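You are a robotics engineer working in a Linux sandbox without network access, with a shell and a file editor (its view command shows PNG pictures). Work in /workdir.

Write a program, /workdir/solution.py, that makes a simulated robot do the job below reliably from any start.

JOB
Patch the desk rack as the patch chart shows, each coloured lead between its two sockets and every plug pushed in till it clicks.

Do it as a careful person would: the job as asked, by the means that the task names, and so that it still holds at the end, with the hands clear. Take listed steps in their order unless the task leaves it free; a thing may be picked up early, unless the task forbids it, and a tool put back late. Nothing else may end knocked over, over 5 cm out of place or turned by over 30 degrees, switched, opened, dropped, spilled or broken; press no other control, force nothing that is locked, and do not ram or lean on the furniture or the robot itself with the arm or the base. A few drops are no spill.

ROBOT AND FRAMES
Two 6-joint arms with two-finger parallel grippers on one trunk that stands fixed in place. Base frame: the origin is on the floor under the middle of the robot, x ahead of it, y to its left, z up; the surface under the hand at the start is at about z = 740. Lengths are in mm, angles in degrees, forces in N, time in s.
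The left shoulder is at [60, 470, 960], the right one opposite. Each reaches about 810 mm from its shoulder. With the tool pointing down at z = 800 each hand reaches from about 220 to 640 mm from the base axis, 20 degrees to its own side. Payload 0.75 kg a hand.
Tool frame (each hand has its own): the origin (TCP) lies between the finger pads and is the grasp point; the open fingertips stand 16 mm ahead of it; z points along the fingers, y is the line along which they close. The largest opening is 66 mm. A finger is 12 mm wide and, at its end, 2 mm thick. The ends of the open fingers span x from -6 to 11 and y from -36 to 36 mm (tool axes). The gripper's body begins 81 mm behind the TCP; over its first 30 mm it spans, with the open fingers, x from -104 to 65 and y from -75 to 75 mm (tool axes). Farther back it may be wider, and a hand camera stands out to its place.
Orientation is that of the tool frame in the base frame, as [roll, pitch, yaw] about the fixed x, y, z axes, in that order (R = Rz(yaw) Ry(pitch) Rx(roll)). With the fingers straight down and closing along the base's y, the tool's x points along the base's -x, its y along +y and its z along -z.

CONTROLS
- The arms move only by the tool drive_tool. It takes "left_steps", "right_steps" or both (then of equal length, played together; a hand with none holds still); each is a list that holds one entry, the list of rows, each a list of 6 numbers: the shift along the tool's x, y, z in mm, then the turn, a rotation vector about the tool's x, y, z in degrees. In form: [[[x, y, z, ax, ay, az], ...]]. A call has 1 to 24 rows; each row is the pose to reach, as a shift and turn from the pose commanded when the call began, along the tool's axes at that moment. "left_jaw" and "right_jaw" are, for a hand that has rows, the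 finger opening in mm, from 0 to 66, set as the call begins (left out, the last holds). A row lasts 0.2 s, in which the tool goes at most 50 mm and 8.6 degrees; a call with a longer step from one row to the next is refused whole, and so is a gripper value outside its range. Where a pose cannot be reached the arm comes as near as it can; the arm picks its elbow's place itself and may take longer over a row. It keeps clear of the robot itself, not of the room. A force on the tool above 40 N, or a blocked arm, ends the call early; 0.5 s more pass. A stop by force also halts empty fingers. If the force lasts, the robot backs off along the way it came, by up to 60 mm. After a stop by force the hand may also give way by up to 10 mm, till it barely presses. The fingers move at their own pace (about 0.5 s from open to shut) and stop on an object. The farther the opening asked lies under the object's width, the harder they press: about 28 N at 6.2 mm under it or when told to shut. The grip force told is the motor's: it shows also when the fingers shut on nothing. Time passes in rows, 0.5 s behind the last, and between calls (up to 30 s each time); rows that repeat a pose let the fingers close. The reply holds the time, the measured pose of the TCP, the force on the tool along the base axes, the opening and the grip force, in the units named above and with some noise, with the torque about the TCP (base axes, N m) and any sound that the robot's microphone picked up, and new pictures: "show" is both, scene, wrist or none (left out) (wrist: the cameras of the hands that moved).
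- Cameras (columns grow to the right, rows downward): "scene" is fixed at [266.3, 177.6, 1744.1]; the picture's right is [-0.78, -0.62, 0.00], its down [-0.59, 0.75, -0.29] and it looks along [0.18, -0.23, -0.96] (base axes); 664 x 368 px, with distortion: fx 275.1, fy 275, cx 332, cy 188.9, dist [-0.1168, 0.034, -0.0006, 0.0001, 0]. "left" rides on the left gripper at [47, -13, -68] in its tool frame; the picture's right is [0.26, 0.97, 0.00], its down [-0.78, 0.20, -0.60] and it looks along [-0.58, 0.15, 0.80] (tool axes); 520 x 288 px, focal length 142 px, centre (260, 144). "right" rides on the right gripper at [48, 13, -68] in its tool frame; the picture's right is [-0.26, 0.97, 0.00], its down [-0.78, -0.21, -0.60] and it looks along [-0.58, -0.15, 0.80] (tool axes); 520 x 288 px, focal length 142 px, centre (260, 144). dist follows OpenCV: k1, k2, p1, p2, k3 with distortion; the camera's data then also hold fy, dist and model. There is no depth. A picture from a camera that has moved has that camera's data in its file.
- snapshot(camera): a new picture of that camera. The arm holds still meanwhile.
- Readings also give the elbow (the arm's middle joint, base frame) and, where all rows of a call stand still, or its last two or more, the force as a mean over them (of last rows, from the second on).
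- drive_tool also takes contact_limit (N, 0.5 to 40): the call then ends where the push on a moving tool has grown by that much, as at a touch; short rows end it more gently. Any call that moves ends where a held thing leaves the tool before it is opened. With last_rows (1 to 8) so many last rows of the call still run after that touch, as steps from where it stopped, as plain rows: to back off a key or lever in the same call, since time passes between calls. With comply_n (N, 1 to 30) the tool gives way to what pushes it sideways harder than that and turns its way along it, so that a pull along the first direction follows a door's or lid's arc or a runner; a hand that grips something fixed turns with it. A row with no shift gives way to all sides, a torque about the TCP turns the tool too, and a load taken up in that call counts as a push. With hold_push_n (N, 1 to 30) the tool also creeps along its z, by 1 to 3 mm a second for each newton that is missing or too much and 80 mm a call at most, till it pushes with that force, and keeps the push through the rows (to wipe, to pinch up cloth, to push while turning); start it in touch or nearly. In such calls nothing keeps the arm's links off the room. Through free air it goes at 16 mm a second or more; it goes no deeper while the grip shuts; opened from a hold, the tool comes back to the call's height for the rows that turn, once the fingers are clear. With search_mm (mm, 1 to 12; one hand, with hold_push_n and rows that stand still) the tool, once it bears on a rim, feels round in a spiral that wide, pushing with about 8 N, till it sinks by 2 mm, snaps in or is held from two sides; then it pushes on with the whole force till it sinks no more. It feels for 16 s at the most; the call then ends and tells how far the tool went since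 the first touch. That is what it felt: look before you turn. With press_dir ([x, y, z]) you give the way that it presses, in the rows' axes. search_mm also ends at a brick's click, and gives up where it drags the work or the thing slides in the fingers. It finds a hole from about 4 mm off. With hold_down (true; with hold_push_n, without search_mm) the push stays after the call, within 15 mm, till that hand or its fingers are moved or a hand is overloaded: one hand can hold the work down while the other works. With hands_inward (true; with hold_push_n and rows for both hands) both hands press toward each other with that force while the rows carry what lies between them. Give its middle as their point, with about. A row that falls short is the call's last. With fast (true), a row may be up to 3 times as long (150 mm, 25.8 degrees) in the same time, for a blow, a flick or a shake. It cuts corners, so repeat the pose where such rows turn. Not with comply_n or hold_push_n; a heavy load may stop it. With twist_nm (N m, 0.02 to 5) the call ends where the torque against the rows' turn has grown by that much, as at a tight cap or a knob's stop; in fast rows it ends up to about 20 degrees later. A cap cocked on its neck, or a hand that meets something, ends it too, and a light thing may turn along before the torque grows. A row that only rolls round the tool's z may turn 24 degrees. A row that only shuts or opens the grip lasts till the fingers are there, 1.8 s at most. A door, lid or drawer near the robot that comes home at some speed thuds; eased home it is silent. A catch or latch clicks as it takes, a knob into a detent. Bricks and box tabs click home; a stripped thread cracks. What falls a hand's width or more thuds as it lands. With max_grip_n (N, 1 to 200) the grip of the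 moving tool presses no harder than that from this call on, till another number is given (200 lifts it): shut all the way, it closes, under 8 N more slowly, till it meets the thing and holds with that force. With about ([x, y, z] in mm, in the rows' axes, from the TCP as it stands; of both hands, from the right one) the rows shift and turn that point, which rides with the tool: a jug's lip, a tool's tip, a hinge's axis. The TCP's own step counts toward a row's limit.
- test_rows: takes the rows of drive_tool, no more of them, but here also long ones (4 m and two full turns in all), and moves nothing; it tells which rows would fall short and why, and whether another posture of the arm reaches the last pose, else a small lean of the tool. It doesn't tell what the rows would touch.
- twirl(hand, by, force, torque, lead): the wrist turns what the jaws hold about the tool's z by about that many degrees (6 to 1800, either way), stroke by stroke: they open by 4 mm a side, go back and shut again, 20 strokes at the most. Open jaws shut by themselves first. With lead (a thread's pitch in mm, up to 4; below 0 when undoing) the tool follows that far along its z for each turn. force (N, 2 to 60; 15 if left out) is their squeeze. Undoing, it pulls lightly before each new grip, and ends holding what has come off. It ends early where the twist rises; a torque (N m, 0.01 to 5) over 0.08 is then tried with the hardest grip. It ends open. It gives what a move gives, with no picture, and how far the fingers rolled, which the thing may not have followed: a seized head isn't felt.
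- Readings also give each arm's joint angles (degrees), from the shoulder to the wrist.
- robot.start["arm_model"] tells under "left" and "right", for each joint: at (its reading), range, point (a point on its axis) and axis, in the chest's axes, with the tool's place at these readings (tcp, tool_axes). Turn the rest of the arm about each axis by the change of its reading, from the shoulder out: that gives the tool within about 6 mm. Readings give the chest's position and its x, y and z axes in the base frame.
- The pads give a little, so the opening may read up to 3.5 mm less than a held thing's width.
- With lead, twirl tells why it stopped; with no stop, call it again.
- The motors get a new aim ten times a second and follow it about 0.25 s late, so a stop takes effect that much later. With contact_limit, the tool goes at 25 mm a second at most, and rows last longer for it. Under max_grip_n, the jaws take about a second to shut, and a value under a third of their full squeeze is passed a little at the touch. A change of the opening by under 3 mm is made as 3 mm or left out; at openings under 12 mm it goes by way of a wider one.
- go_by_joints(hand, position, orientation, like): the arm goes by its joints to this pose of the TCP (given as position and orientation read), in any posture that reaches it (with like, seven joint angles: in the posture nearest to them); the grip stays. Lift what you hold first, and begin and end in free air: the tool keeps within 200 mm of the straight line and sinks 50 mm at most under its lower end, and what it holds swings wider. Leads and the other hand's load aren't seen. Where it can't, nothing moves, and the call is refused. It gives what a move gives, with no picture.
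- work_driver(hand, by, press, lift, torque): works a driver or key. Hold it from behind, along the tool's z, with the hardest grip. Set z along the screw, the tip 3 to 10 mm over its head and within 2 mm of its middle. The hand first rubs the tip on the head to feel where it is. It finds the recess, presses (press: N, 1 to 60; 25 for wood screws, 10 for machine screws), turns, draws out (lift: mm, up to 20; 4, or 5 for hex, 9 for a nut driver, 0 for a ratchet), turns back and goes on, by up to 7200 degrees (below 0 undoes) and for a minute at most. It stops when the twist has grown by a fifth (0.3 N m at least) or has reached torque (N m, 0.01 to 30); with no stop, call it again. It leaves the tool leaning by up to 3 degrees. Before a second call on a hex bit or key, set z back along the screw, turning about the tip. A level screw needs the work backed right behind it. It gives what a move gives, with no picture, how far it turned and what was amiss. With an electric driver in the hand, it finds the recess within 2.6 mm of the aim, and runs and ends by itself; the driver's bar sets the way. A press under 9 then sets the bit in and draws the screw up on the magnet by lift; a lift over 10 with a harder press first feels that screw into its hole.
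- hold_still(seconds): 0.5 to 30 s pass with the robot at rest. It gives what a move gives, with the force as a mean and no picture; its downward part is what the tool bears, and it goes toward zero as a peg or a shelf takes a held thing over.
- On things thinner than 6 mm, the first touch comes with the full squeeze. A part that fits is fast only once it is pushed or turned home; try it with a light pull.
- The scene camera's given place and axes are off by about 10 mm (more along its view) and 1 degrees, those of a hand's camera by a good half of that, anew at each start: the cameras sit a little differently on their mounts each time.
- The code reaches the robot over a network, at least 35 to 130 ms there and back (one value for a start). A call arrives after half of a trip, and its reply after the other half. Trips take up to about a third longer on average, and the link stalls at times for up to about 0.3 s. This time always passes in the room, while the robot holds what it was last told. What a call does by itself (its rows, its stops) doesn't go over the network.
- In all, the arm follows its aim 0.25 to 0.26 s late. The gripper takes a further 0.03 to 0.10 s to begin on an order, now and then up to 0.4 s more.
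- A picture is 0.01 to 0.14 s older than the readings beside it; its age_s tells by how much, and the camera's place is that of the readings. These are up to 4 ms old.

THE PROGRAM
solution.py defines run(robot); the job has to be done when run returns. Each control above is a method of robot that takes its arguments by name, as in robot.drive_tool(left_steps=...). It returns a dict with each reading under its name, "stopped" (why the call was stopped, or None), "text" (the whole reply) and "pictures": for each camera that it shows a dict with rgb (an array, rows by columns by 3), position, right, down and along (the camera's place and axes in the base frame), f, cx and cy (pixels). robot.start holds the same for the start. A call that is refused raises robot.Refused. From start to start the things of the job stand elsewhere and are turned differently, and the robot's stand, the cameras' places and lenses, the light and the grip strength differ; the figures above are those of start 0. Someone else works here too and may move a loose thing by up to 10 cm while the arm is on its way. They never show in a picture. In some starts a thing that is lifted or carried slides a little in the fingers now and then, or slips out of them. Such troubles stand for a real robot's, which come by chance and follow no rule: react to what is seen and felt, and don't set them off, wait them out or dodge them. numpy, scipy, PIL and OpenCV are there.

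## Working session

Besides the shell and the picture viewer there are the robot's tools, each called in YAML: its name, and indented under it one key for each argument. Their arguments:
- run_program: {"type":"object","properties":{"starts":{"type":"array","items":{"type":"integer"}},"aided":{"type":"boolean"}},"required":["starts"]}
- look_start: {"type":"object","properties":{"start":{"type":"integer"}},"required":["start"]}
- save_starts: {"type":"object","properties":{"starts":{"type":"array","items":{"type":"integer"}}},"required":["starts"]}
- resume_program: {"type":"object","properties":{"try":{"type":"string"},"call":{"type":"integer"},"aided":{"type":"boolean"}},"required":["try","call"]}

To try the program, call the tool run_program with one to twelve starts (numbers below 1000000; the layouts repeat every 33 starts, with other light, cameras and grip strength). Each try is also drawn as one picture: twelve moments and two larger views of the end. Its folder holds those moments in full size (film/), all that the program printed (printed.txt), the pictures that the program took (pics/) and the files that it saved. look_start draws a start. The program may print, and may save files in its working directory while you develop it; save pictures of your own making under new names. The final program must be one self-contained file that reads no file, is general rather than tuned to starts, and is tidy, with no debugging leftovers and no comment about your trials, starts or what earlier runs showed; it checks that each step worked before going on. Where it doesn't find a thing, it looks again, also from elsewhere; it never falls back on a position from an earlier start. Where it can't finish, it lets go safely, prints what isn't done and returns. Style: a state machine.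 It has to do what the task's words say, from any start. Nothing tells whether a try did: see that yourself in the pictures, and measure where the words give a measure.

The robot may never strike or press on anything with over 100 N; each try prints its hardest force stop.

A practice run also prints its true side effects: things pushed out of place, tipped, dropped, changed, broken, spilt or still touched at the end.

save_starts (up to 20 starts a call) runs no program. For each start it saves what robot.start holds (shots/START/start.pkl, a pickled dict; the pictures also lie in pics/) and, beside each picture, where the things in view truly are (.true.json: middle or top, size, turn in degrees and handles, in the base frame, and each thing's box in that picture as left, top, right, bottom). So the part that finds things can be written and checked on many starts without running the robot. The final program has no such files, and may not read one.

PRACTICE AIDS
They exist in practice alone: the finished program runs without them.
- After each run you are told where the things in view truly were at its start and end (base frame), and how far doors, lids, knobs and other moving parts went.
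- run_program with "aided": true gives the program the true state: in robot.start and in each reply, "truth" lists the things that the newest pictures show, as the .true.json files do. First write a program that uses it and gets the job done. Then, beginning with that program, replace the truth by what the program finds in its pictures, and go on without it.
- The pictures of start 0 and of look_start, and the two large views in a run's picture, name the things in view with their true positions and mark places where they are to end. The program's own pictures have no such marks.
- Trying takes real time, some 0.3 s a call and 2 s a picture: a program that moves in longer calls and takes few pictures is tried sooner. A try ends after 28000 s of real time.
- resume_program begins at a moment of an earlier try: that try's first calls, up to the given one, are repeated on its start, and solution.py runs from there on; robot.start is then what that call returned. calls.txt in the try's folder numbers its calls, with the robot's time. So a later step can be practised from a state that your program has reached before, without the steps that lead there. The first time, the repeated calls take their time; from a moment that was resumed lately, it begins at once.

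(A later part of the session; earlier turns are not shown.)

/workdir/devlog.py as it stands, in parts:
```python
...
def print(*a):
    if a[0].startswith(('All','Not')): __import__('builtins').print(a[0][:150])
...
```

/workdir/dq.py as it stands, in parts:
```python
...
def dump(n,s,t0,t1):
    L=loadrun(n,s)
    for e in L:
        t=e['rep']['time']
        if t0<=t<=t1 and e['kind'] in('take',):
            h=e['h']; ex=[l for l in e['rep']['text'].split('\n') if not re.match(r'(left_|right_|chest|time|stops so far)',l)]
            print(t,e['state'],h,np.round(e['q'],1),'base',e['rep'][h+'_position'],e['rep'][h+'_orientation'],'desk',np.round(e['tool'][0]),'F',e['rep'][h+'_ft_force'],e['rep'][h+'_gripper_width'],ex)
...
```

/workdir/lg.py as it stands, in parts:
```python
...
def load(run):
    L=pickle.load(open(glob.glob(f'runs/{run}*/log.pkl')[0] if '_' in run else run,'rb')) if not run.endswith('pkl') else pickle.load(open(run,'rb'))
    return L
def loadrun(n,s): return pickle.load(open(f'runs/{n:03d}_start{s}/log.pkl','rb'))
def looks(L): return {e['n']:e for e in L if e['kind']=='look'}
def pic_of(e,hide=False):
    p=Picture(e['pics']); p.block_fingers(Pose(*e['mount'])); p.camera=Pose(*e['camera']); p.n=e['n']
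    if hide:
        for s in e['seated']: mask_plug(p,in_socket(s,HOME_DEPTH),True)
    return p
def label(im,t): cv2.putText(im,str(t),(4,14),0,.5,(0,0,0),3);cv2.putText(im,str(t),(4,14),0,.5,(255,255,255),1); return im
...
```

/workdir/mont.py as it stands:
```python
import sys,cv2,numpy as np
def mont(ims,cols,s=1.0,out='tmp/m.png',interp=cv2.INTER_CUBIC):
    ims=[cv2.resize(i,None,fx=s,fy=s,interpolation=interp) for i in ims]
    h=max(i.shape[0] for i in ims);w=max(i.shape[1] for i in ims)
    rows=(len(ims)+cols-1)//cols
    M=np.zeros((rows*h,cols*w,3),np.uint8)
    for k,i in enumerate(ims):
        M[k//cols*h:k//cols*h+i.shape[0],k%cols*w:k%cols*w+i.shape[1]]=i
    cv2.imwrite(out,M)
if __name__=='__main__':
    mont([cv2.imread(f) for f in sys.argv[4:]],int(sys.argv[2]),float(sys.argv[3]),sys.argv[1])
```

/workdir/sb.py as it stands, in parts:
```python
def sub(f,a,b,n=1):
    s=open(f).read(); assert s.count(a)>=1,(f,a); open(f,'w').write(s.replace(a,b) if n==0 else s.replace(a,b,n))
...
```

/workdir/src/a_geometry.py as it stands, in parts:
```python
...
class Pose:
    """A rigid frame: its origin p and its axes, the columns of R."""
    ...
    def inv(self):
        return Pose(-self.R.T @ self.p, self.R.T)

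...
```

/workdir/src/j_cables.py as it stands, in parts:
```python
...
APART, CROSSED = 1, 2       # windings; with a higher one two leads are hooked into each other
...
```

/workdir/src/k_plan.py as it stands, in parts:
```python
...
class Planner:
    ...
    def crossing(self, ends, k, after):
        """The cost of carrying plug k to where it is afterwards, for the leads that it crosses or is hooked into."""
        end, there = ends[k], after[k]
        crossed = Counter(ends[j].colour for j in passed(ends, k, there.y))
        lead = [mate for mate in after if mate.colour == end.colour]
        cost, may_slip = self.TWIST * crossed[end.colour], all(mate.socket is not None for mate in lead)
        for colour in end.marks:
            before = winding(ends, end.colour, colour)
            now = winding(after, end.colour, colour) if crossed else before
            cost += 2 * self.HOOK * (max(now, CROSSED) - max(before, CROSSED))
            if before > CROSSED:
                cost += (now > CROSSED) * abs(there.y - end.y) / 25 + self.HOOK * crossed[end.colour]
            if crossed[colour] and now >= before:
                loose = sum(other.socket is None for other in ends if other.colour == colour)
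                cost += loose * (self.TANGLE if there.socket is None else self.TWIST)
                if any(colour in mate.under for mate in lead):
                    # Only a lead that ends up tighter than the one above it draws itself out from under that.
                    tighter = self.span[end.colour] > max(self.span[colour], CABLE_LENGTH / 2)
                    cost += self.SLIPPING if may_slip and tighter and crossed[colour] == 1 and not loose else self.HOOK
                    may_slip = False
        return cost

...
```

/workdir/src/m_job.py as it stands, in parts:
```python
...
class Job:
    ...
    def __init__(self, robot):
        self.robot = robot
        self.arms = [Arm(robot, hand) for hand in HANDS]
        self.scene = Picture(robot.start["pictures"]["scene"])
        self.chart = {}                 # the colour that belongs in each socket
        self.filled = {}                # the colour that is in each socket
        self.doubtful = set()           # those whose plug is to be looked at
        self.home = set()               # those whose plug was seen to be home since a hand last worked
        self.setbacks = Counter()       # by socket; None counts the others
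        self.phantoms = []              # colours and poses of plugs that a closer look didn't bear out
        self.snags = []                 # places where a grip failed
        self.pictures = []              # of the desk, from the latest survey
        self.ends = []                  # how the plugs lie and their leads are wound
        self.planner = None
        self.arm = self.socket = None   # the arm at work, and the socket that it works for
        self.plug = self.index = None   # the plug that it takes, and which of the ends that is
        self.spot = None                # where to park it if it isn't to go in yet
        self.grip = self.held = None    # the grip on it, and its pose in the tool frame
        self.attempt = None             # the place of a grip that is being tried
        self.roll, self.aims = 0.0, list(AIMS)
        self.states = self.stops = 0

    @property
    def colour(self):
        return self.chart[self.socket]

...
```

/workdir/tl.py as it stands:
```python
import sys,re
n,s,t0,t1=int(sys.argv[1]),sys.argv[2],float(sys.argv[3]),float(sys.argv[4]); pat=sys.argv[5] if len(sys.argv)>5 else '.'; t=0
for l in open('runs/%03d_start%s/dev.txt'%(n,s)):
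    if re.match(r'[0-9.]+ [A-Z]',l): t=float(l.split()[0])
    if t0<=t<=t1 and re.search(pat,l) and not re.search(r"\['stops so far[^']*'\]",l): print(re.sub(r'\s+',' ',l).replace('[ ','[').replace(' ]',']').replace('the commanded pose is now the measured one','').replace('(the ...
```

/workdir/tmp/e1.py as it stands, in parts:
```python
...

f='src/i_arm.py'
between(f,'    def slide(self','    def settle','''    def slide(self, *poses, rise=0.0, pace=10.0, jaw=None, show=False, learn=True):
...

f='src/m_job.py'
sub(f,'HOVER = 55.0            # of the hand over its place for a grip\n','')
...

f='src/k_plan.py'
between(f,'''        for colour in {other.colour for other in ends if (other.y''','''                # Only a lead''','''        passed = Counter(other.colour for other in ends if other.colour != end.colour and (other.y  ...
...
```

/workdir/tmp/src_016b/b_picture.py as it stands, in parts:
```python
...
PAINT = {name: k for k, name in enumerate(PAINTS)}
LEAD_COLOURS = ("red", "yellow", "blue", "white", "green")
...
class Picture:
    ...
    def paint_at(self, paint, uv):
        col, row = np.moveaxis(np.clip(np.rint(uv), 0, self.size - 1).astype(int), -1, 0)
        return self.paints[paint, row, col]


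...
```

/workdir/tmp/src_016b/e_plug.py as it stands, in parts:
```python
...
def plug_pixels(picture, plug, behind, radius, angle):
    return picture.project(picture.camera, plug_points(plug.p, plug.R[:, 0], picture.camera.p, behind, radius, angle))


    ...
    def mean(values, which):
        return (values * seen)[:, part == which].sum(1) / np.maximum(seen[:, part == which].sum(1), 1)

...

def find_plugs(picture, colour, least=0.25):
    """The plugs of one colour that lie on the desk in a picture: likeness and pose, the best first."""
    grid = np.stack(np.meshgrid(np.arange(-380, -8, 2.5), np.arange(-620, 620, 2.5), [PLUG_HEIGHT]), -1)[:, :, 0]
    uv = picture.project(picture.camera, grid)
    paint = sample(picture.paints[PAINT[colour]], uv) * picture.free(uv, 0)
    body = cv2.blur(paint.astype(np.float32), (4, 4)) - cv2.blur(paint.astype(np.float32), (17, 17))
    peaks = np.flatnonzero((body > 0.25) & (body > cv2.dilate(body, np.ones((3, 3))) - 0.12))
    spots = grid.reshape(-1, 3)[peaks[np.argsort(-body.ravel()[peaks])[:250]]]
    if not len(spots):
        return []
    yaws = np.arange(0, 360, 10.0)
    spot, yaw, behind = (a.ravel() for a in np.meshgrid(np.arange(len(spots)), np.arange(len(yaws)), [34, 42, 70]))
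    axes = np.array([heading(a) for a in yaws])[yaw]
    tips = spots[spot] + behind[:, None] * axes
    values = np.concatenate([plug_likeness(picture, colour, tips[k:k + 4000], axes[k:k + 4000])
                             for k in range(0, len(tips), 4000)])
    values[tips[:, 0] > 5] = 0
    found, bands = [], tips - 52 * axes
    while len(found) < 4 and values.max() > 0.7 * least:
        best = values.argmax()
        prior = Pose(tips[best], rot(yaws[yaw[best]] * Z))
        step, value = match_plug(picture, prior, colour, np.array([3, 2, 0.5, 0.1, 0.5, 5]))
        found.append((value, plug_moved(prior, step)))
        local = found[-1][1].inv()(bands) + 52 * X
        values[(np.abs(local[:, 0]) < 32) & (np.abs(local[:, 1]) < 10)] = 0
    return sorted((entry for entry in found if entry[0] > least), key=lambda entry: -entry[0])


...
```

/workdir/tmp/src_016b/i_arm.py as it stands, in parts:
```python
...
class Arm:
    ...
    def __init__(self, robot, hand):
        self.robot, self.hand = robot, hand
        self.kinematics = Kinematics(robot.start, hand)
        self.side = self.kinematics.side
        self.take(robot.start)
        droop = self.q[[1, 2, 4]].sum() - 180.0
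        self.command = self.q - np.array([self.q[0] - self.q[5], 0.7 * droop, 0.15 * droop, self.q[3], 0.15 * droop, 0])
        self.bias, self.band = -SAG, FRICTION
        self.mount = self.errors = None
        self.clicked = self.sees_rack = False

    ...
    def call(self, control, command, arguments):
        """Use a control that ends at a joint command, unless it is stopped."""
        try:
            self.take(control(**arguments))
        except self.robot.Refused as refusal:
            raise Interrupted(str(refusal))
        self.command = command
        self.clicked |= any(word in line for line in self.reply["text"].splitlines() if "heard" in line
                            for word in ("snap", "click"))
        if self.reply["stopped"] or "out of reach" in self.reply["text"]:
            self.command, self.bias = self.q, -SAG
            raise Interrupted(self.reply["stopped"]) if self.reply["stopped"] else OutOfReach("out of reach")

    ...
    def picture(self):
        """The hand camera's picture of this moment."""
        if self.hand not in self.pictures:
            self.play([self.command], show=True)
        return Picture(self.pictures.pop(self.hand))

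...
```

```bash
cd /workdir && cat rp.py build.sh && python tl.py 18 13 780 1000 '^[0-9]|FAIL|see|settle|way_up|heard' | head -70
```

```text
from dev import *
import dev
def load_pic(f):
    d=json.load(open(f[:-4]+'.json')); d['rgb']=cv2.imread(f)[...,::-1].copy(); return d
class FakeRobot:
    def __init__(s,start): s.start=start
#!/bin/sh
cd /workdir
if [ "$1" = final ]; then cat src/*.py > solution.py
elif [ "$1" = script ]; then (cat src/*.py; sed '/^#SCRIPT/r script.py' devlog.py) > solution.py
else cat src/*.py devlog.py > solution.py; fi
python -c "import solution" && python -m pyflakes solution.py 2>/dev/null; wc -l solution.py
790.1 PUSH tip [6.04 0.15 -0.01] F [-3.4 1.5 -2.] roll 0 
 ! 798.8 ['heard: snap'] 
798.8 RELEASE 
 see 130 (29, 0.31) yellow like 0.96 69 tip [21.72 178.33 35.64] ax [-0.26 1.87] inhand [41.73 -1.02 54.11] [0.29 17.42] w 24.0 
 see 130 (29, 0.31) yellow like 0.96 67 tip [21.79 178.36 36.42] ax [-0.28 2.44] inhand [42.05 -1.06 53.4] [0.3 16.86] w 24.0 
803.9 WITHDRAW 
806.4 SURVEY 
811.6 APPROACH left yellow->4 cost 0.02 obs 0.00 behind 42 spot None at [-84.25 392.25] yaw 53 
 see 133 (28, 0.43) yellow like 0.97 77 tip [-84.71 392.81 7.55] ax [52.6 3.3] inhand [10.5 -1.61 81.77] [-0.05 26.97] w 66.0 
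818.3 GRASP left yellow->4 cost 0.02 obs 0.00 behind 42 spot None at [-84.71 392.81] yaw 53 
 see 134 (29, 0.46) yellow like 0.75 64 tip [-84.54 392.03 6.37] ax [52.61 0.07] inhand [29.91 -1.56 47.07] [-0.18 29.7] w 23.8 
 see 135 (25, 0.45) yellow like 0.96 76 tip [-84.31 391.96 6.73] ax [52.74 0.54] inhand [39.37 0.67 33.09] [0.04 29.71] w 23.8 
826.7 LIFT 
 way_up [0 0 0] bite 5.3 
 FAIL lift ended early: stopped in row 7 (left hand): the held thing left the tool;  
829.2 RECOVER 
829.2 WITHDRAW 
833.1 SURVEY 
838.3 APPROACH left yellow->4 cost 3.15 obs 3.13 behind 42 spot None at [-81.1 387.27] yaw 53 
 see 138 (31, 0.47) yellow like 0.97 80 tip [-79.51 388.25 8.39] ax [53.01 4.78] inhand [15.78 1.03 78.8] [-0.5 25.2] w 66.0 
845.2 GRASP left yellow->4 cost 0.49 obs 0.47 behind 42 spot None at [-79.51 388.25] yaw 53 
 see 139 (25, 0.46) yellow like 0.75 59 tip [-78.99 387.52 6.84] ax [52.81 2.03] inhand [29.98 0.29 45.91] [0.61 28.12] w 24.0 
 see 140 (23, 0.46) yellow like 0.98 73 tip [-78.94 387.33 6.88] ax [52.65 1.07] inhand [39.06 -0.39 32.34] [0.32 28.79] w 24.0 
855.1 LIFT 
 way_up [-5 0 0] bite 5.1 
 see 141 (38, 0.52) yellow like 0.96 75 tip [-82.16 385.54 61.94] ax [52.54 0.18] inhand [38.81 0.17 32.85] [0.41 30.04] w 12.5 
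858.4 CARRY 
863.9 ENTER 
 see 142 (26, 0.31) yellow like 0.98 80 tip [-23.86 100.7 31.84] ax [0.44 0.63] inhand [38.9 0.05 32.56] [0.11 29.37] w 12.5 
 see 143 (31, 0.31) yellow like 0.97 79 tip [-14.97 99.87 33.09] ax [-0.14 0.02] inhand [38.9 0.02 32.56] [0.08 29.41] w 12.5 
 see 144 (28, 0.28) yellow like 0.97 76 tip [-7.5 103.21 34.96] ax [0.19 0.23] inhand [38.91 -0. 32.54] [0.04 29.3] w 12.5 
 settle 0.64 [-1.4 0.37 -0.38] q [49.25 46.58 77.67 -36.95 39.5 -106.16] 
872.1 PUSH tip [6.15 -0.57 -1.53] F [-2.2 2.5 0.4] roll 0 
 ! 878.3 ['heard: snap'] 
878.3 RELEASE 
 see 145 (31, 0.24) yellow like 0.97 73 tip [21.36 98.2 34.84] ax [-0.82 0.7] inhand [42.17 -0.02 58.6] [0.91 28.58] w 24.2 
 see 145 (31, 0.24) yellow like 0.96 73 tip [21.38 98.14 35.1] ax [-0.88 0.9] inhand [42.31 0.03 58.38] [0.96 28.38] w 24.2 
883.5 WITHDRAW 
886.0 SURVEY 
891.0 APPROACH right green->7 cost 7.51 obs 7.50 behind 42 spot None at [8.62 -208.31] yaw -22 
 see 148 (14, 0.19) green like 0.92 67 tip [-2.85 -210.34 3.14] ax [-15.27 -11.6] inhand [-13.25 4.52 103.72] [-7.09 41.61] w 66.0 
896.0 DRAG right green->7 cost 7.50 obs 7.50 behind 42 spot None at [-2.85 -210.34] yaw -15 
 FAIL drag ended early: stopped in row 5 (right hand): the held thing left the tool;  
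909.5 RECOVER 
909.5 WITHDRAW 
914.1 SURVEY 
919.1 APPROACH right green->7 cost 7.98 obs 7.50 behind 42 spot None at [-12.63 -144.04] yaw 29 
 see 152 (25, 0.32) green like 0.70 50 tip [-14.07 -140.72 6.28] ax [31.55 -1.24] inhand [13.21 -2.39 82.12] [-2.71 31.13] w 66.0 
 see 152 (25, 0.32) green like 0.70 48 tip [-14.08 -140.77 6.35] ax [31.51 -1.36] inhand [13.21 -2.35 82.05] [-2.68 31.26] w 66.0 
 see 152 (25, 0.32) green like 0.68 48 tip [-14.08 -140.78 6.36] ax [31.52 -1.46] inhand [13.21 -2.34 82.04] [-2.69 31.36] w 66.0 
 see 152 (25, 0.32) green like 0.57 50 tip [-14.07 -140.77 6.28] ax [31.52 -1.54] inhand [13.19 -2.34 82.11] [-2.68 31.43] w 66.0 
 see 152 (25, 0.32) green like 0.51 38 tip [-11.65 -143.68 24.49] ax [28.91 8.15] inhand [22.88 1.36 66.67] [-0.08 21.71] w 66.0 
923.6 DRAG right green->7 cost 8.11 obs 7.50 behind 42 spot None at [-14.07 -140.72] yaw 32 
 ! 941.8 ['heard: pop'] 
941.8 WITHDRAW 
946.3 SURVEY 
951.3 APPROACH right green->7 cost 1.09 obs 0.00 behind 42 spot None at [-87.4 -162.24] yaw 41 
 see 156 (13, 0.38) green like 0.93 78 tip [-87.07 -164.3 6.92] ax [39.27 -0.01] inhand [19.67 -5.18 80.2] [1.39 24.2] w 66.0 
956.4 GRASP right green->7 cost 1.04 obs 0.00 behind 42 spot None at [-87.07 -164.3] yaw 39 
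 see 157 (0, 0.0) green like 0.95 79 tip [-86.72 -164.61 6.88] ax [39.38 -0.62] inhand [37.83 0.79 42.19] [0.4 24.45] w 24.0 
 see 158 (0, 0.0) green like 0.95 76 tip [-87.17 -164.33 6.58] ax [39.39 -0.82] inhand [39.42 -1.57 29.79] [-0.5 24.91] w 24.0 
965.4 LIFT 
 way_up [-10 8 0] bite 4.6 
 see 159 (9, 0.32) green like 0.96 64 tip [-100.31 -158.2 59.97] ax [38.82 4.04] inhand [39.64 -0.02 29.04] [0.16 23.97] w 12.5 
968.9 CARRY 
973.0 ENTER 
 see 160 (15, 0.3) green like 0.93 53 tip [-21.53 -57.63 29.62] ax [-0.68 -1.] inhand [39.6 0.05 29.3] [-0.02 24.3] w 12.5 
 see 160 (15, 0.3) green like 0.96 53 tip [-21.53 -57.63 29.6] ax [-0.68 -1.01] inhand [39.6 0.04 29.32] [-0.02 24.32] w 12.5 
 see 161 (18, 0.29) green like 0.96 54 tip [-10.67 -57.47 28.22] ax [-0.26 -0.59] inhand [39.57 0.06 29.37] [0.01 24.43] w 12.5 
 see 162 (25, 0.33) green like 0.96 55 tip [-5.87 -58.36 29.6] ax [-1.05 -0.93] inhand [39.54 0.02 29.46] [-0.03 24.5] w 12.5 
```

```bash
cd /workdir && python lg.py 18 13 "156,157,158,159" 2 1.5
```

```text
(no output)
```

View /workdir/tmp/m.png

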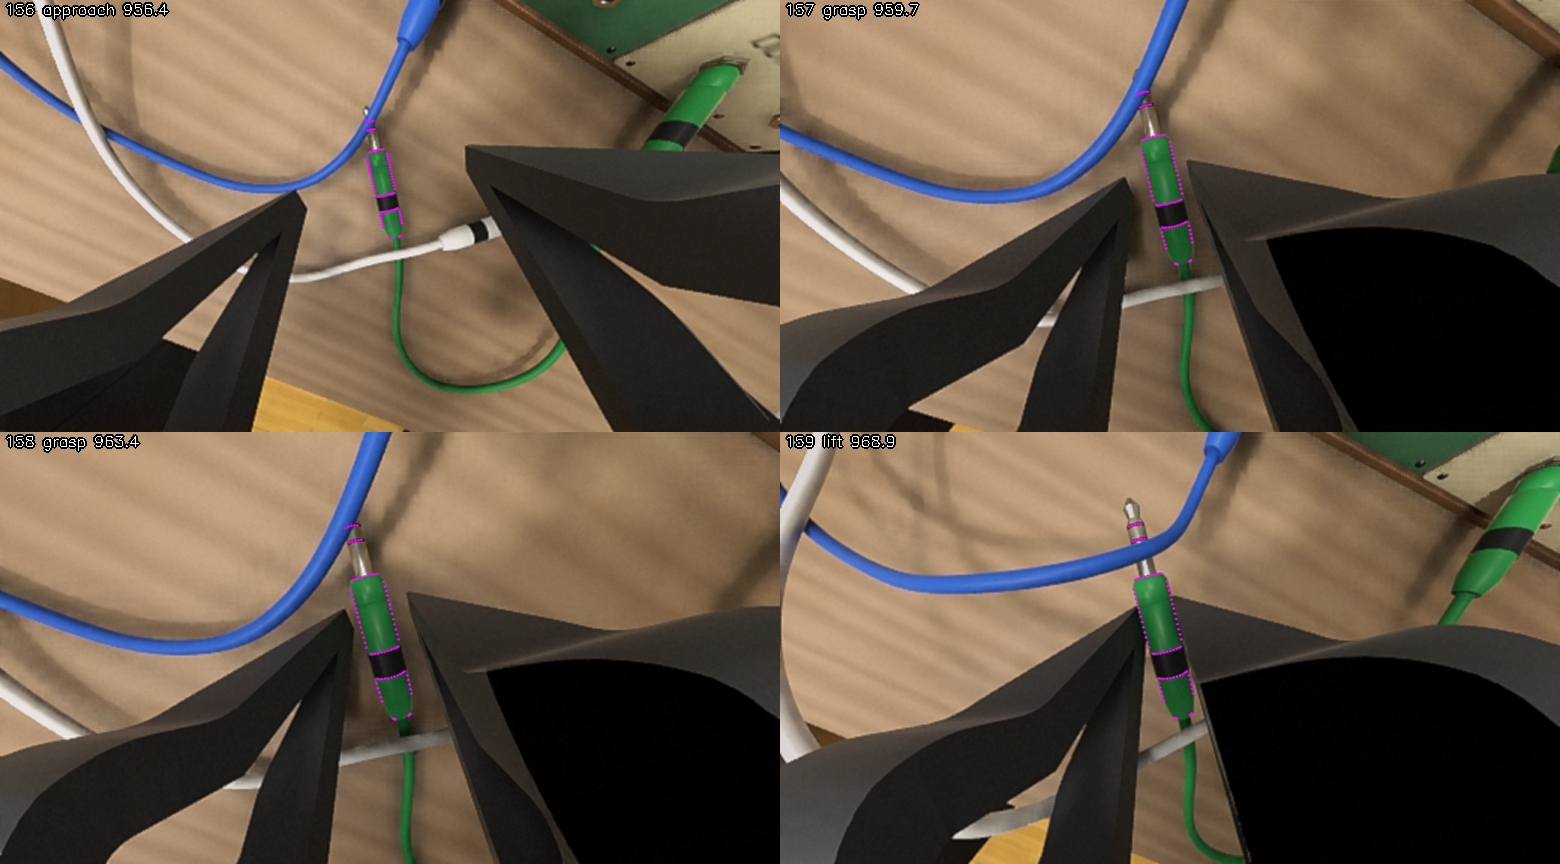

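```bash
cd /workdir && cat dev.py | head -30; cat > nb.py <<'E'
from lg import *
def burden(picture, plug, colour):
    behind = np.arange(2.0, 34, 1.0)
    out={}
    for name in LEAD_COLOURS:
        if name==colour: continue
        rows=[]
        for radius,angle in ((2.0,-90),(3.2,0),(2.0,90)):
            uv = plug_pixels(picture, plug, behind, np.full(len(behind), radius), np.full(len(behind),np.radians(angle)))
            rows.append(picture.paint_at(PAINT[name], uv))
        v=np.mean(rows,0)
        out[name]=np.convolve(v,np.ones(4)/4,'valid').max()
    return out
res=[]
for d in sorted(glob.glob('runs/01[3-8]_*')):
    try: L=pickle.load(open(d+'/log.pkl','rb'))
    except Exception: continue
    K=looks(L)
    for n,e in K.items():
        if e['state']=='lift':
            F=[f for f in L if f['kind']=='plug' and f['n']==n]
            if not F: continue
            f=max(F,key=lambda f:f['agree'])
            if f['like']<0.45: continue
            p=pic_of(e); b=burden(p,Pose(*f['plug']),f['colour'])
            res.append((d,n,f['colour'],b))
pickle.dump(res,open('tmp/nb.pkl','wb'))
for name in LEAD_COLOURS:
    r=sorted([(round(float(b[name]),2),d[5:],n,c) for d,n,c,b in res if name in b],reverse=True)
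    print(name,len(r),'median',r[len(r)//2][0],r[:8])
E
python nb.py
```

```text
import glob,pickle,time,json,sys
for _f in sorted(glob.glob('/workdir/src/*.py')): exec(compile(open(_f).read(),_f,'exec'))
from mont import mont
np.set_printoptions(suppress=True,precision=2,linewidth=170)
def bgr(pic,s=1):
    return cv2.resize(np.clip(pic.rgb[...,::-1],0,255).astype(np.uint8),None,fx=s,fy=s,interpolation=cv2.INTER_CUBIC)
def dots(im,uv,s,col=(255,0,255),r=1):
    for u in np.asarray(uv).reshape(-1,2):
        if np.abs(u).max()<5000: cv2.circle(im,tuple(np.rint(((u+.5)*s-.5)*16).astype(int)),int(r*16),col,-1,cv2.LINE_AA,4)
def rectify(pic,cam,o,a,b,w,h,img=None):
    i,j=np.meshgrid(np.arange(w),np.arange(h))
    uv=pic.project(cam,np.array(o,float)+i[...,None]*np.array(a,float)+j[...,None]*np.array(b,float))
    return cv2.remap(pic.rgb if img is None else img,uv.astype(np.float32),None,cv2.INTER_CUBIC),pic.free(uv)
def read_pose(rep,h): return Pose(rep[h+'_position'],Rotation.from_euler('xyz',rep[h+'_orientation'],degrees=True).as_matrix())
COLS=('yellow','red','white','blue','green')
def truth(s):
    T=json.load(open(glob.glob(f'shots/{s}/pics/*scene*.true.json')[0]))['things']
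    return [(t['name'].split()[0],Pose(np.array(t['centre'])+41*heading(t['yaw']+90),rot((t['yaw']+90)*Z))) for t in T if t['name'].endswith('plug')]
def yaw_of(p): return np.degrees(np.arctan2(p.R[1,0],p.R[0,0]))
def scatter(x,y,c=None,title='',w=250,h=250):
    im=np.full((h,w,3),255,np.uint8); x=np.array(x);y=np.array(y); x0,x1,y0,y1=x.min(),x.max(),y.min(),y.max()
    f=lambda a,b:(int(10+(a-x0)/(x1-x0+1e-9)*(w-20)),int(h-10-(b-y0)/(y1-y0+1e-9)*(h-45)))
    cv2.line(im,f(0,y0),f(0,y1),(200,200,200));cv2.line(im,f(x0,0),f(x1,0),(200,200,200))
    for k in range(len(x)): cv2.circle(im,f(x[k],y[k]),2,{'r':(0,0,255),'g':(0,160,0),'b':(255,0,0)}[c[k] if c is not None else 'b'],-1)
    cv2.putText(im,title,(2,11),0,.4,0);cv2.putText(im,f'x {x0:.2f}..{x1:.2f} y {y0:.2f}..{y1:.2f}',(2,25),0,.4,0);cv2.rectangle(im,(0,0),(w-1,h-1),0);return im
red 603 median 0.0 [(0.92, '016_start1', 134, 'yellow'), (0.0, '018_start8', 166, 'green'), (0.0, '018_start8', 152, 'white'), (0.0, '018_start8', 142, 'yellow'), (0.0, '018_start8', 132, 'yellow'), (0.0, '018_start8', 122, 'white'), (0.0, '018_start8', 116, 'white'), (0.0, '018_start8', 106, 'blue')]
yellow 540 median 0.0 [(0.0, '018_start8', 166, 'green'), (0.0, '018_start8', 152, 'white'), (0.0, '018_start8', 122, 'white'), (0.0, '018_start8', 116, 'white'), (0.0, '018_start8', 106, 'blue'), (0.0, '018_start8', 96, 'blue'), (0.0, '018_start8', 86, 'green'), (0.0, '018_start8', 80, 'white')]
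blue 592 median 0.0 [(1.0, '018_start13', 159, 'green'), (1.0, '015_start5', 104, 'green'), (1.0, '014_start0', 135, 'green'), (0.67, '016_start25', 118, 'white'), (0.08, '014_start29', 124, 'green'), (0.0, '018_start8', 166, 'green'), (0.0, '018_start8', 152, 'white'), (0.0, '018_start8', 142, 'yellow')]
white 539 median 0.54 [(0.94, '014_start13', 80, 'blue'), (0.92, '018_start4', 62, 'blue'), (0.91, '016_start12', 116, 'blue'), (0.87, '015_start12', 108, 'blue'), (0.84, '016_start18', 42, 'red'), (0.83, '016_start24', 196, 'blue'), (0.82, '016_start19', 52, 'green'), (0.81, '014_start4', 74, 'blue')]
green 586 median 0.0 [(1.0, '015_start5', 138, 'white'), (0.0, '018_start8', 152, 'white'), (0.0, '018_start8', 142, 'yellow'), (0.0, '018_start8', 132, 'yellow'), (0.0, '018_start8', 122, 'white'), (0.0, '018_start8', 116, 'white'), (0.0, '018_start8', 106, 'blue'), (0.0, '018_start8', 96, 'blue')]
```

```bash
cd /workdir && cat > nb2.py <<'E'
from lg import *
ims=[]
for r,s,n in ((16,1,134),(15,5,104),(14,0,135),(16,25,118),(15,5,138),(14,29,124)):
    L=loadrun(r,s);K=looks(L)
    for m in (n-1,n,n+1):
        e=K[m]; ims.append(label(bgr(pic_of(e),1),f"{r}/{s} {m} {e['state']} {e['rep']['time']}"))
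mont(ims,3)
E
python nb2.py
```

```text
(no output)
```

View /workdir/tmp/m.png

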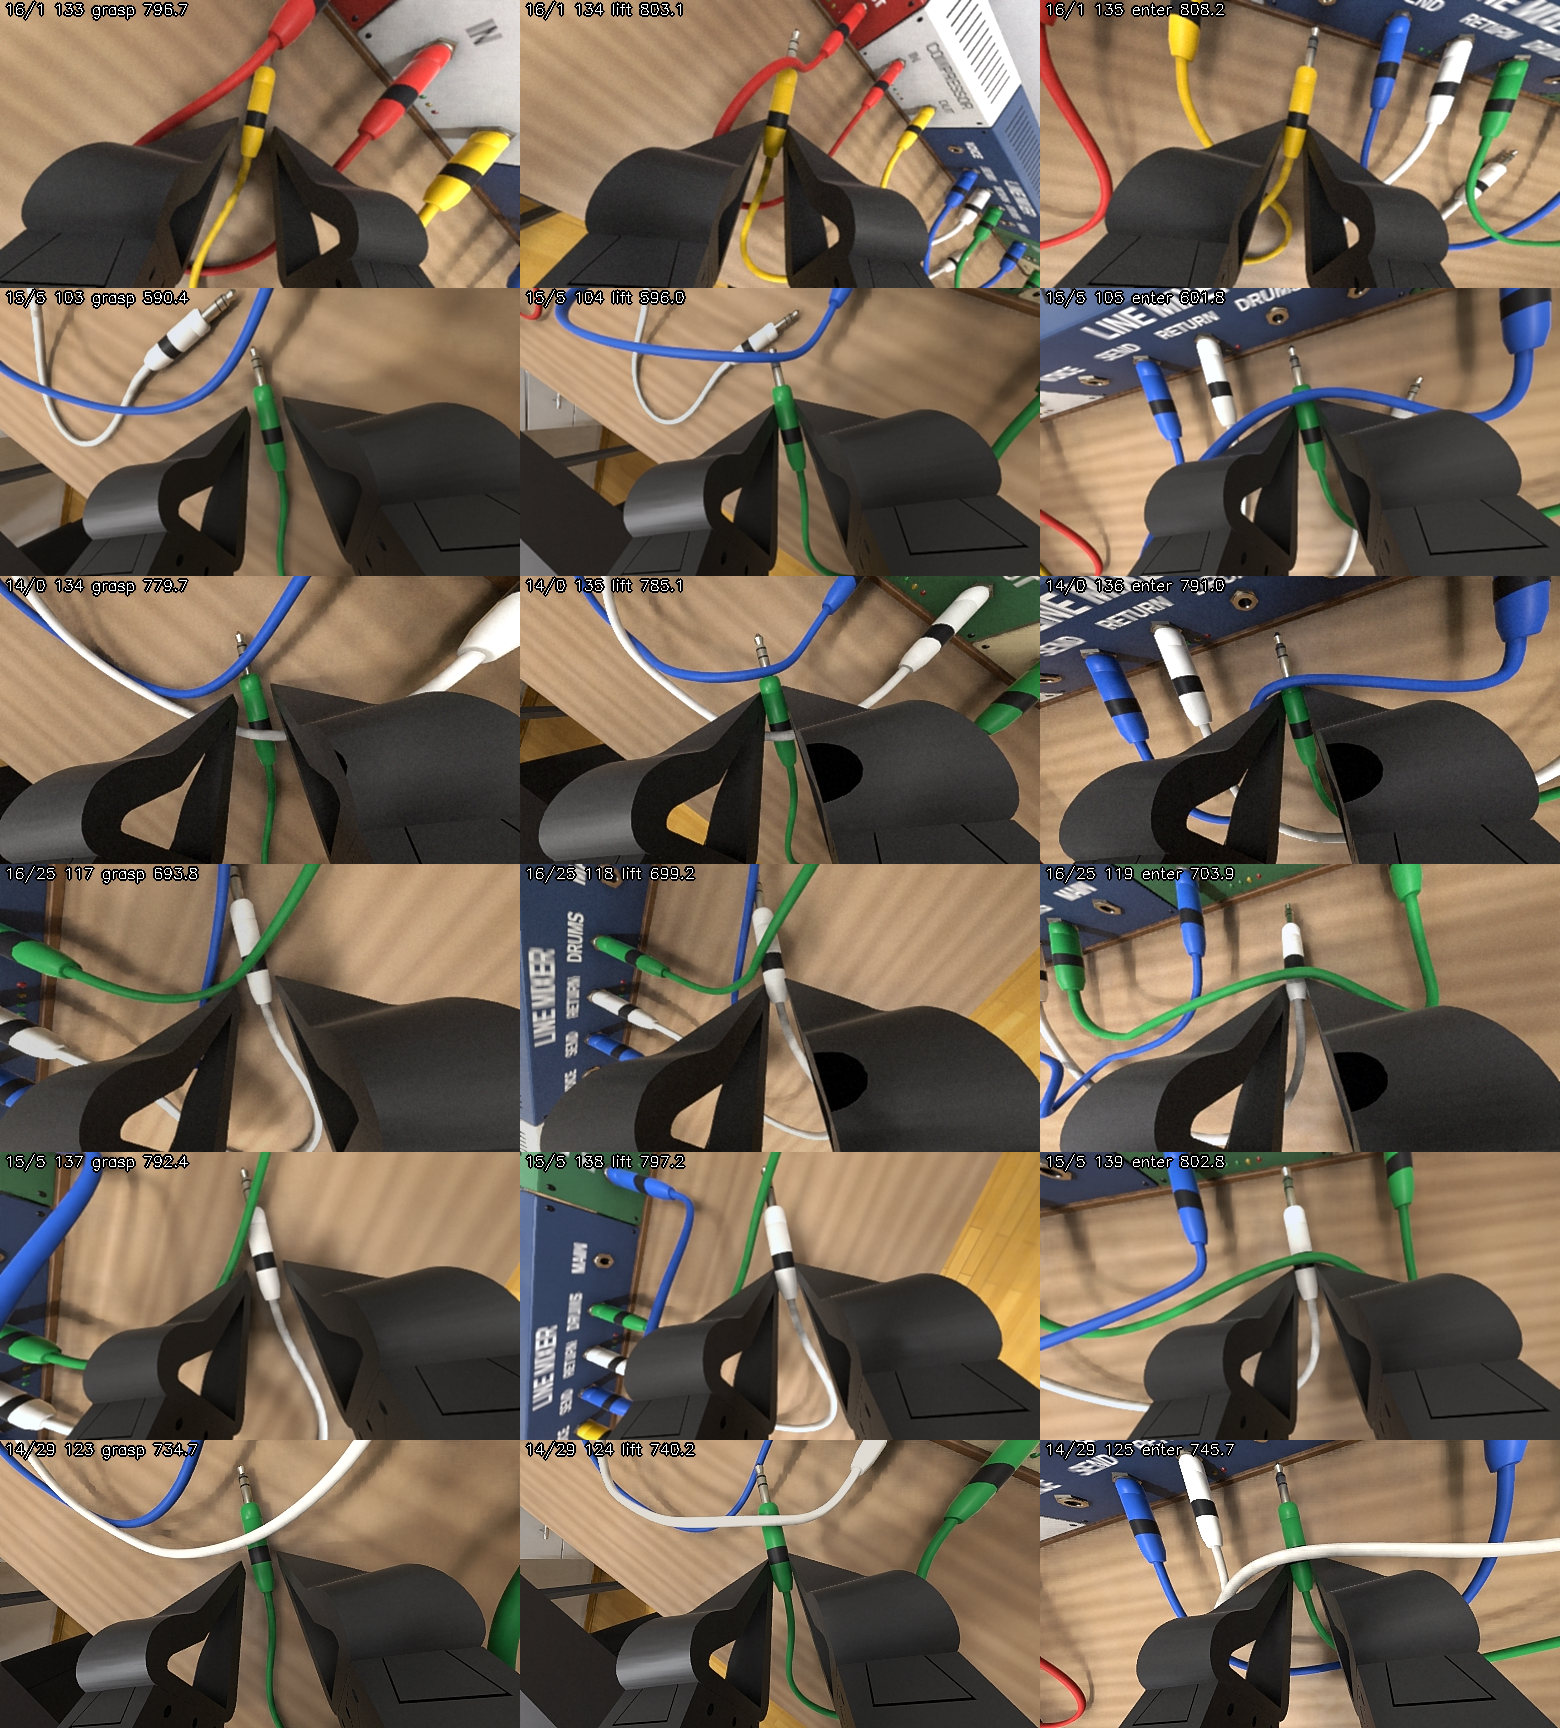

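```bash
cd /workdir && cat runs/01[5-8]*/dev.txt | grep -o 'settle [0-9.]*' | awk '{print $2}' | sort -n | tail -15 | tr '\n' ' '; echo; cat runs/01[5-8]*/dev.txt | grep -c settle; cat runs/01[3-8]*/dev.txt | grep -o "heard: [a-z ,]*" | sort | uniq -c
python - <<'E'
from sb import *
sub('src/k_plan.py',"cost += (now > CROSSED) * abs(there.y - end.y) / 25 + self.HOOK * crossed[end.colour]",
"""cost += (now > CROSSED) * (abs(there.y - end.y) / 25 + 6 * (there.socket is not None))
                cost += self.HOOK * crossed[end.colour]""")
sub('src/i_arm.py',"""        self.clicked |= any(word in line for line in self.reply["text"].splitlines() if "heard" in line
                            for word in ("snap", "click"))
""","""        heard = " ".join(line for line in self.reply["text"].splitlines() if "heard" in line)
        self.clicked |= "snap" in heard or "click" in heard
        self.popped |= "pop" in heard
""")
sub('src/i_arm.py',"self.clicked = self.sees_rack = False","self.clicked = self.popped = self.sees_rack = False")
sub('src/m_job.py',"""        self.stops = 0
        wanted =""","""        self.stops = 0
        for arm in self.arms:
            if arm.popped:
                arm.popped, self.doubtful = False, set(self.filled)
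        wanted =""")
sub('src/e_plug.py','''def find_plugs(''','''def covered_length(picture, plug, colour, length):
    """How far from its tip another lead lies across the front part of a plug, if one does."""
    behind = np.arange(2.0, length)
    uv = plug_pixels(picture, plug, behind, np.where(behind < 25, 3.2, 6.3), 0 * behind)
    other = sum(picture.paint_at(PAINT[name], uv) * (behind > 27 if name == "white" else 1)     # bright metal looks white
                for name in LEAD_COLOURS if name != colour)
    covered = np.convolve(other, np.ones(4) / 4, "same") > 0.75
    return behind[covered].max(initial=0.0)


def find_plugs(''')
E
cat > nb.py <<'E'
from lg import *
res=[]
for d in sorted(glob.glob('runs/01[3-8]_*')):
    try: L=pickle.load(open(d+'/log.pkl','rb'))
    except Exception: continue
    K=looks(L)
    for n,e in K.items():
        if e['state']=='lift':
            F=[f for f in L if f['kind']=='plug' and f['n']==n]
            if not F: continue
            f=max(F,key=lambda f:f['agree'])
            if f['like']<0.45: continue
            p=pic_of(e); plug=Pose(*f['plug']); b=covered_length(p,plug,f['colour'],-(plug.inv()(Pose(*e['tool'])(12*Z)))[0]+5)
            if b: res.append((d[5:],n,f['colour'],b))
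print(res)
E
python nb.py
```

```text
2.03 2.15 2.16 2.22 2.23 2.28 2.38 2.42 2.64 2.98 3.32 4.81 5.47 5.50 5.96 
383
      1 heard: pop
    453 heard: snap
[('014_start0', 135, 'green', np.float64(23.0)), ('014_start1', 143, 'green', np.float64(62.0)), ('014_start1', 166, 'yellow', np.float64(45.0)), ('014_start29', 124, 'green', np.float64(38.0)), ('015_start5', 104, 'green', np.float64(9.0)), ('015_start5', 138, 'white', np.float64(13.0)), ('016_start1', 134, 'yellow', np.float64(23.0)), ('016_start19', 144, 'white', np.float64(76.0)), ('016_start25', 118, 'white', np.float64(49.0)), ('018_start13', 159, 'green', np.float64(18.0))]
```

```bash
cd /workdir && cat > nb2.py <<'E'
from lg import *
ims=[]
for r,s,n in ((14,1,143),(14,1,166),(16,19,144)):
    L=loadrun(r,s);K=looks(L)
    for m in (n-1,n,n+1):
        e=K[m]; ims.append(label(bgr(pic_of(e),1),f"{r}/{s} {m} {e['state']} {e['rep']['time']}"))
mont(ims,3)
E
python nb2.py; grep -E -A2 'settle ([3-9]\.|2\.[4-9])' runs/01[5-8]*/dev.txt | cut -c1-170
```

```text
runs/015_start17/dev.txt:  settle 3.32 [0.33 1.45 2.99] q [ 54.39  45.36  79.98 -38.02  42.57 -98.1 ]
runs/015_start17/dev.txt-546.2 PUSH tip [ 5.75 -0.41 -0.55] F [-1.2 -0.5 -2.1] roll 0
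runs/015_start17/dev.txt-  press 5 [ 6.72 -0.1  -0.35] F [-7.  -3.5  1.3] 12.6 False
--
runs/015_start7/dev.txt:  settle 2.64 [ 0.81 -0.95  2.45] q [  51.98   55.57   58.83  -34.07   51.67 -106.87]
runs/015_start7/dev.txt-538.3 PUSH tip [6.03 0.17 0.04] F [-3.   2.7 -1.4] roll 0
runs/015_start7/dev.txt-  press 5 [ 7.25  0.33 -0.17] F [-8.6  4.   1. ] 12.5 False
--
runs/015_start7/dev.txt:  settle 5.96 [-2.64 -3.33 -4.89] q [  52.09   54.57   63.51  -31.24   39.59 -104.51]
runs/015_start7/dev.txt-697.3 PUSH tip [7.19 0.62 1.35] F [-6.8 -9.7 -2.2] roll 10
runs/015_start7/dev.txt-  press 5 [9.22 1.08 0.95] F [-10.8  -6.9   1.6] 12.5 False
--
runs/016_start13/dev.txt:  settle 2.98 [-1.49 -0.27 -2.94] q [  47.23   55.35   56.65  -17.56   57.71 -123.81]
runs/016_start13/dev.txt-924.8 BACK_OUT tip [-2.08  2.41 -7.83] F [-13.5  -9.4   0.5] roll 0
runs/016_start13/dev.txt-928.6 ENTER 
--
runs/016_start19/dev.txt:  settle 2.42 [-1.08  0.77 -2.28] q [  52.79   54.99   62.13  -31.11   39.44 -106.93]
runs/016_start19/dev.txt-1092.5 PUSH tip [6.13 1.41 1.35] F [-0.7 -0.9  1. ] roll 10
runs/016_start19/dev.txt-  press 5 [6.65 1.1  1.42] F [-9.7 -8.4  0.8] 12.4 False
--
runs/018_start13/dev.txt:  settle 5.47 [ 0.95 -4.79 -2.64] q [  48.26   53.53   61.48  -24.51   53.21 -117.38]
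runs/018_start13/dev.txt-    ! 985.1 ['stopped in row 6 (right hand): the force on the tool passed its limit at 40 N (the readings are from after the stop); the commanded
runs/018_start13/dev.txt-  INTERRUPTED stopped in row 6 (right hand): the force on the tool passed its limit at 40 N (the readings are from after the stop); the commanded
--
runs/018_start13/dev.txt:  settle 5.50 [-0.74 -4.61 -2.99] q [  47.98   53.12   62.37  -23.37   52.31 -118.38]
runs/018_start13/dev.txt-    ! 1002.3 ['stopped in row 8 (right hand): the force on the tool passed its limit at 40 N (the readings are from after the stop); the commande
runs/018_start13/dev.txt-  INTERRUPTED stopped in row 8 (right hand): the force on the tool passed its limit at 40 N (the readings are from after the stop); the commanded
--
runs/018_start13/dev.txt:  settle 4.81 [-0.3  -3.96 -2.73] q [  47.38   54.54   59.05  -20.08   55.18 -121.32]
runs/018_start13/dev.txt-    ! 1019.0 ['stopped in row 8 (right hand): the force on the tool passed its limit at 40 N (the readings are from after the stop); the commande
runs/018_start13/dev.txt-  INTERRUPTED stopped in row 8 (right hand): the force on the tool passed its limit at 40 N (the readings are from after the stop); the commanded
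```

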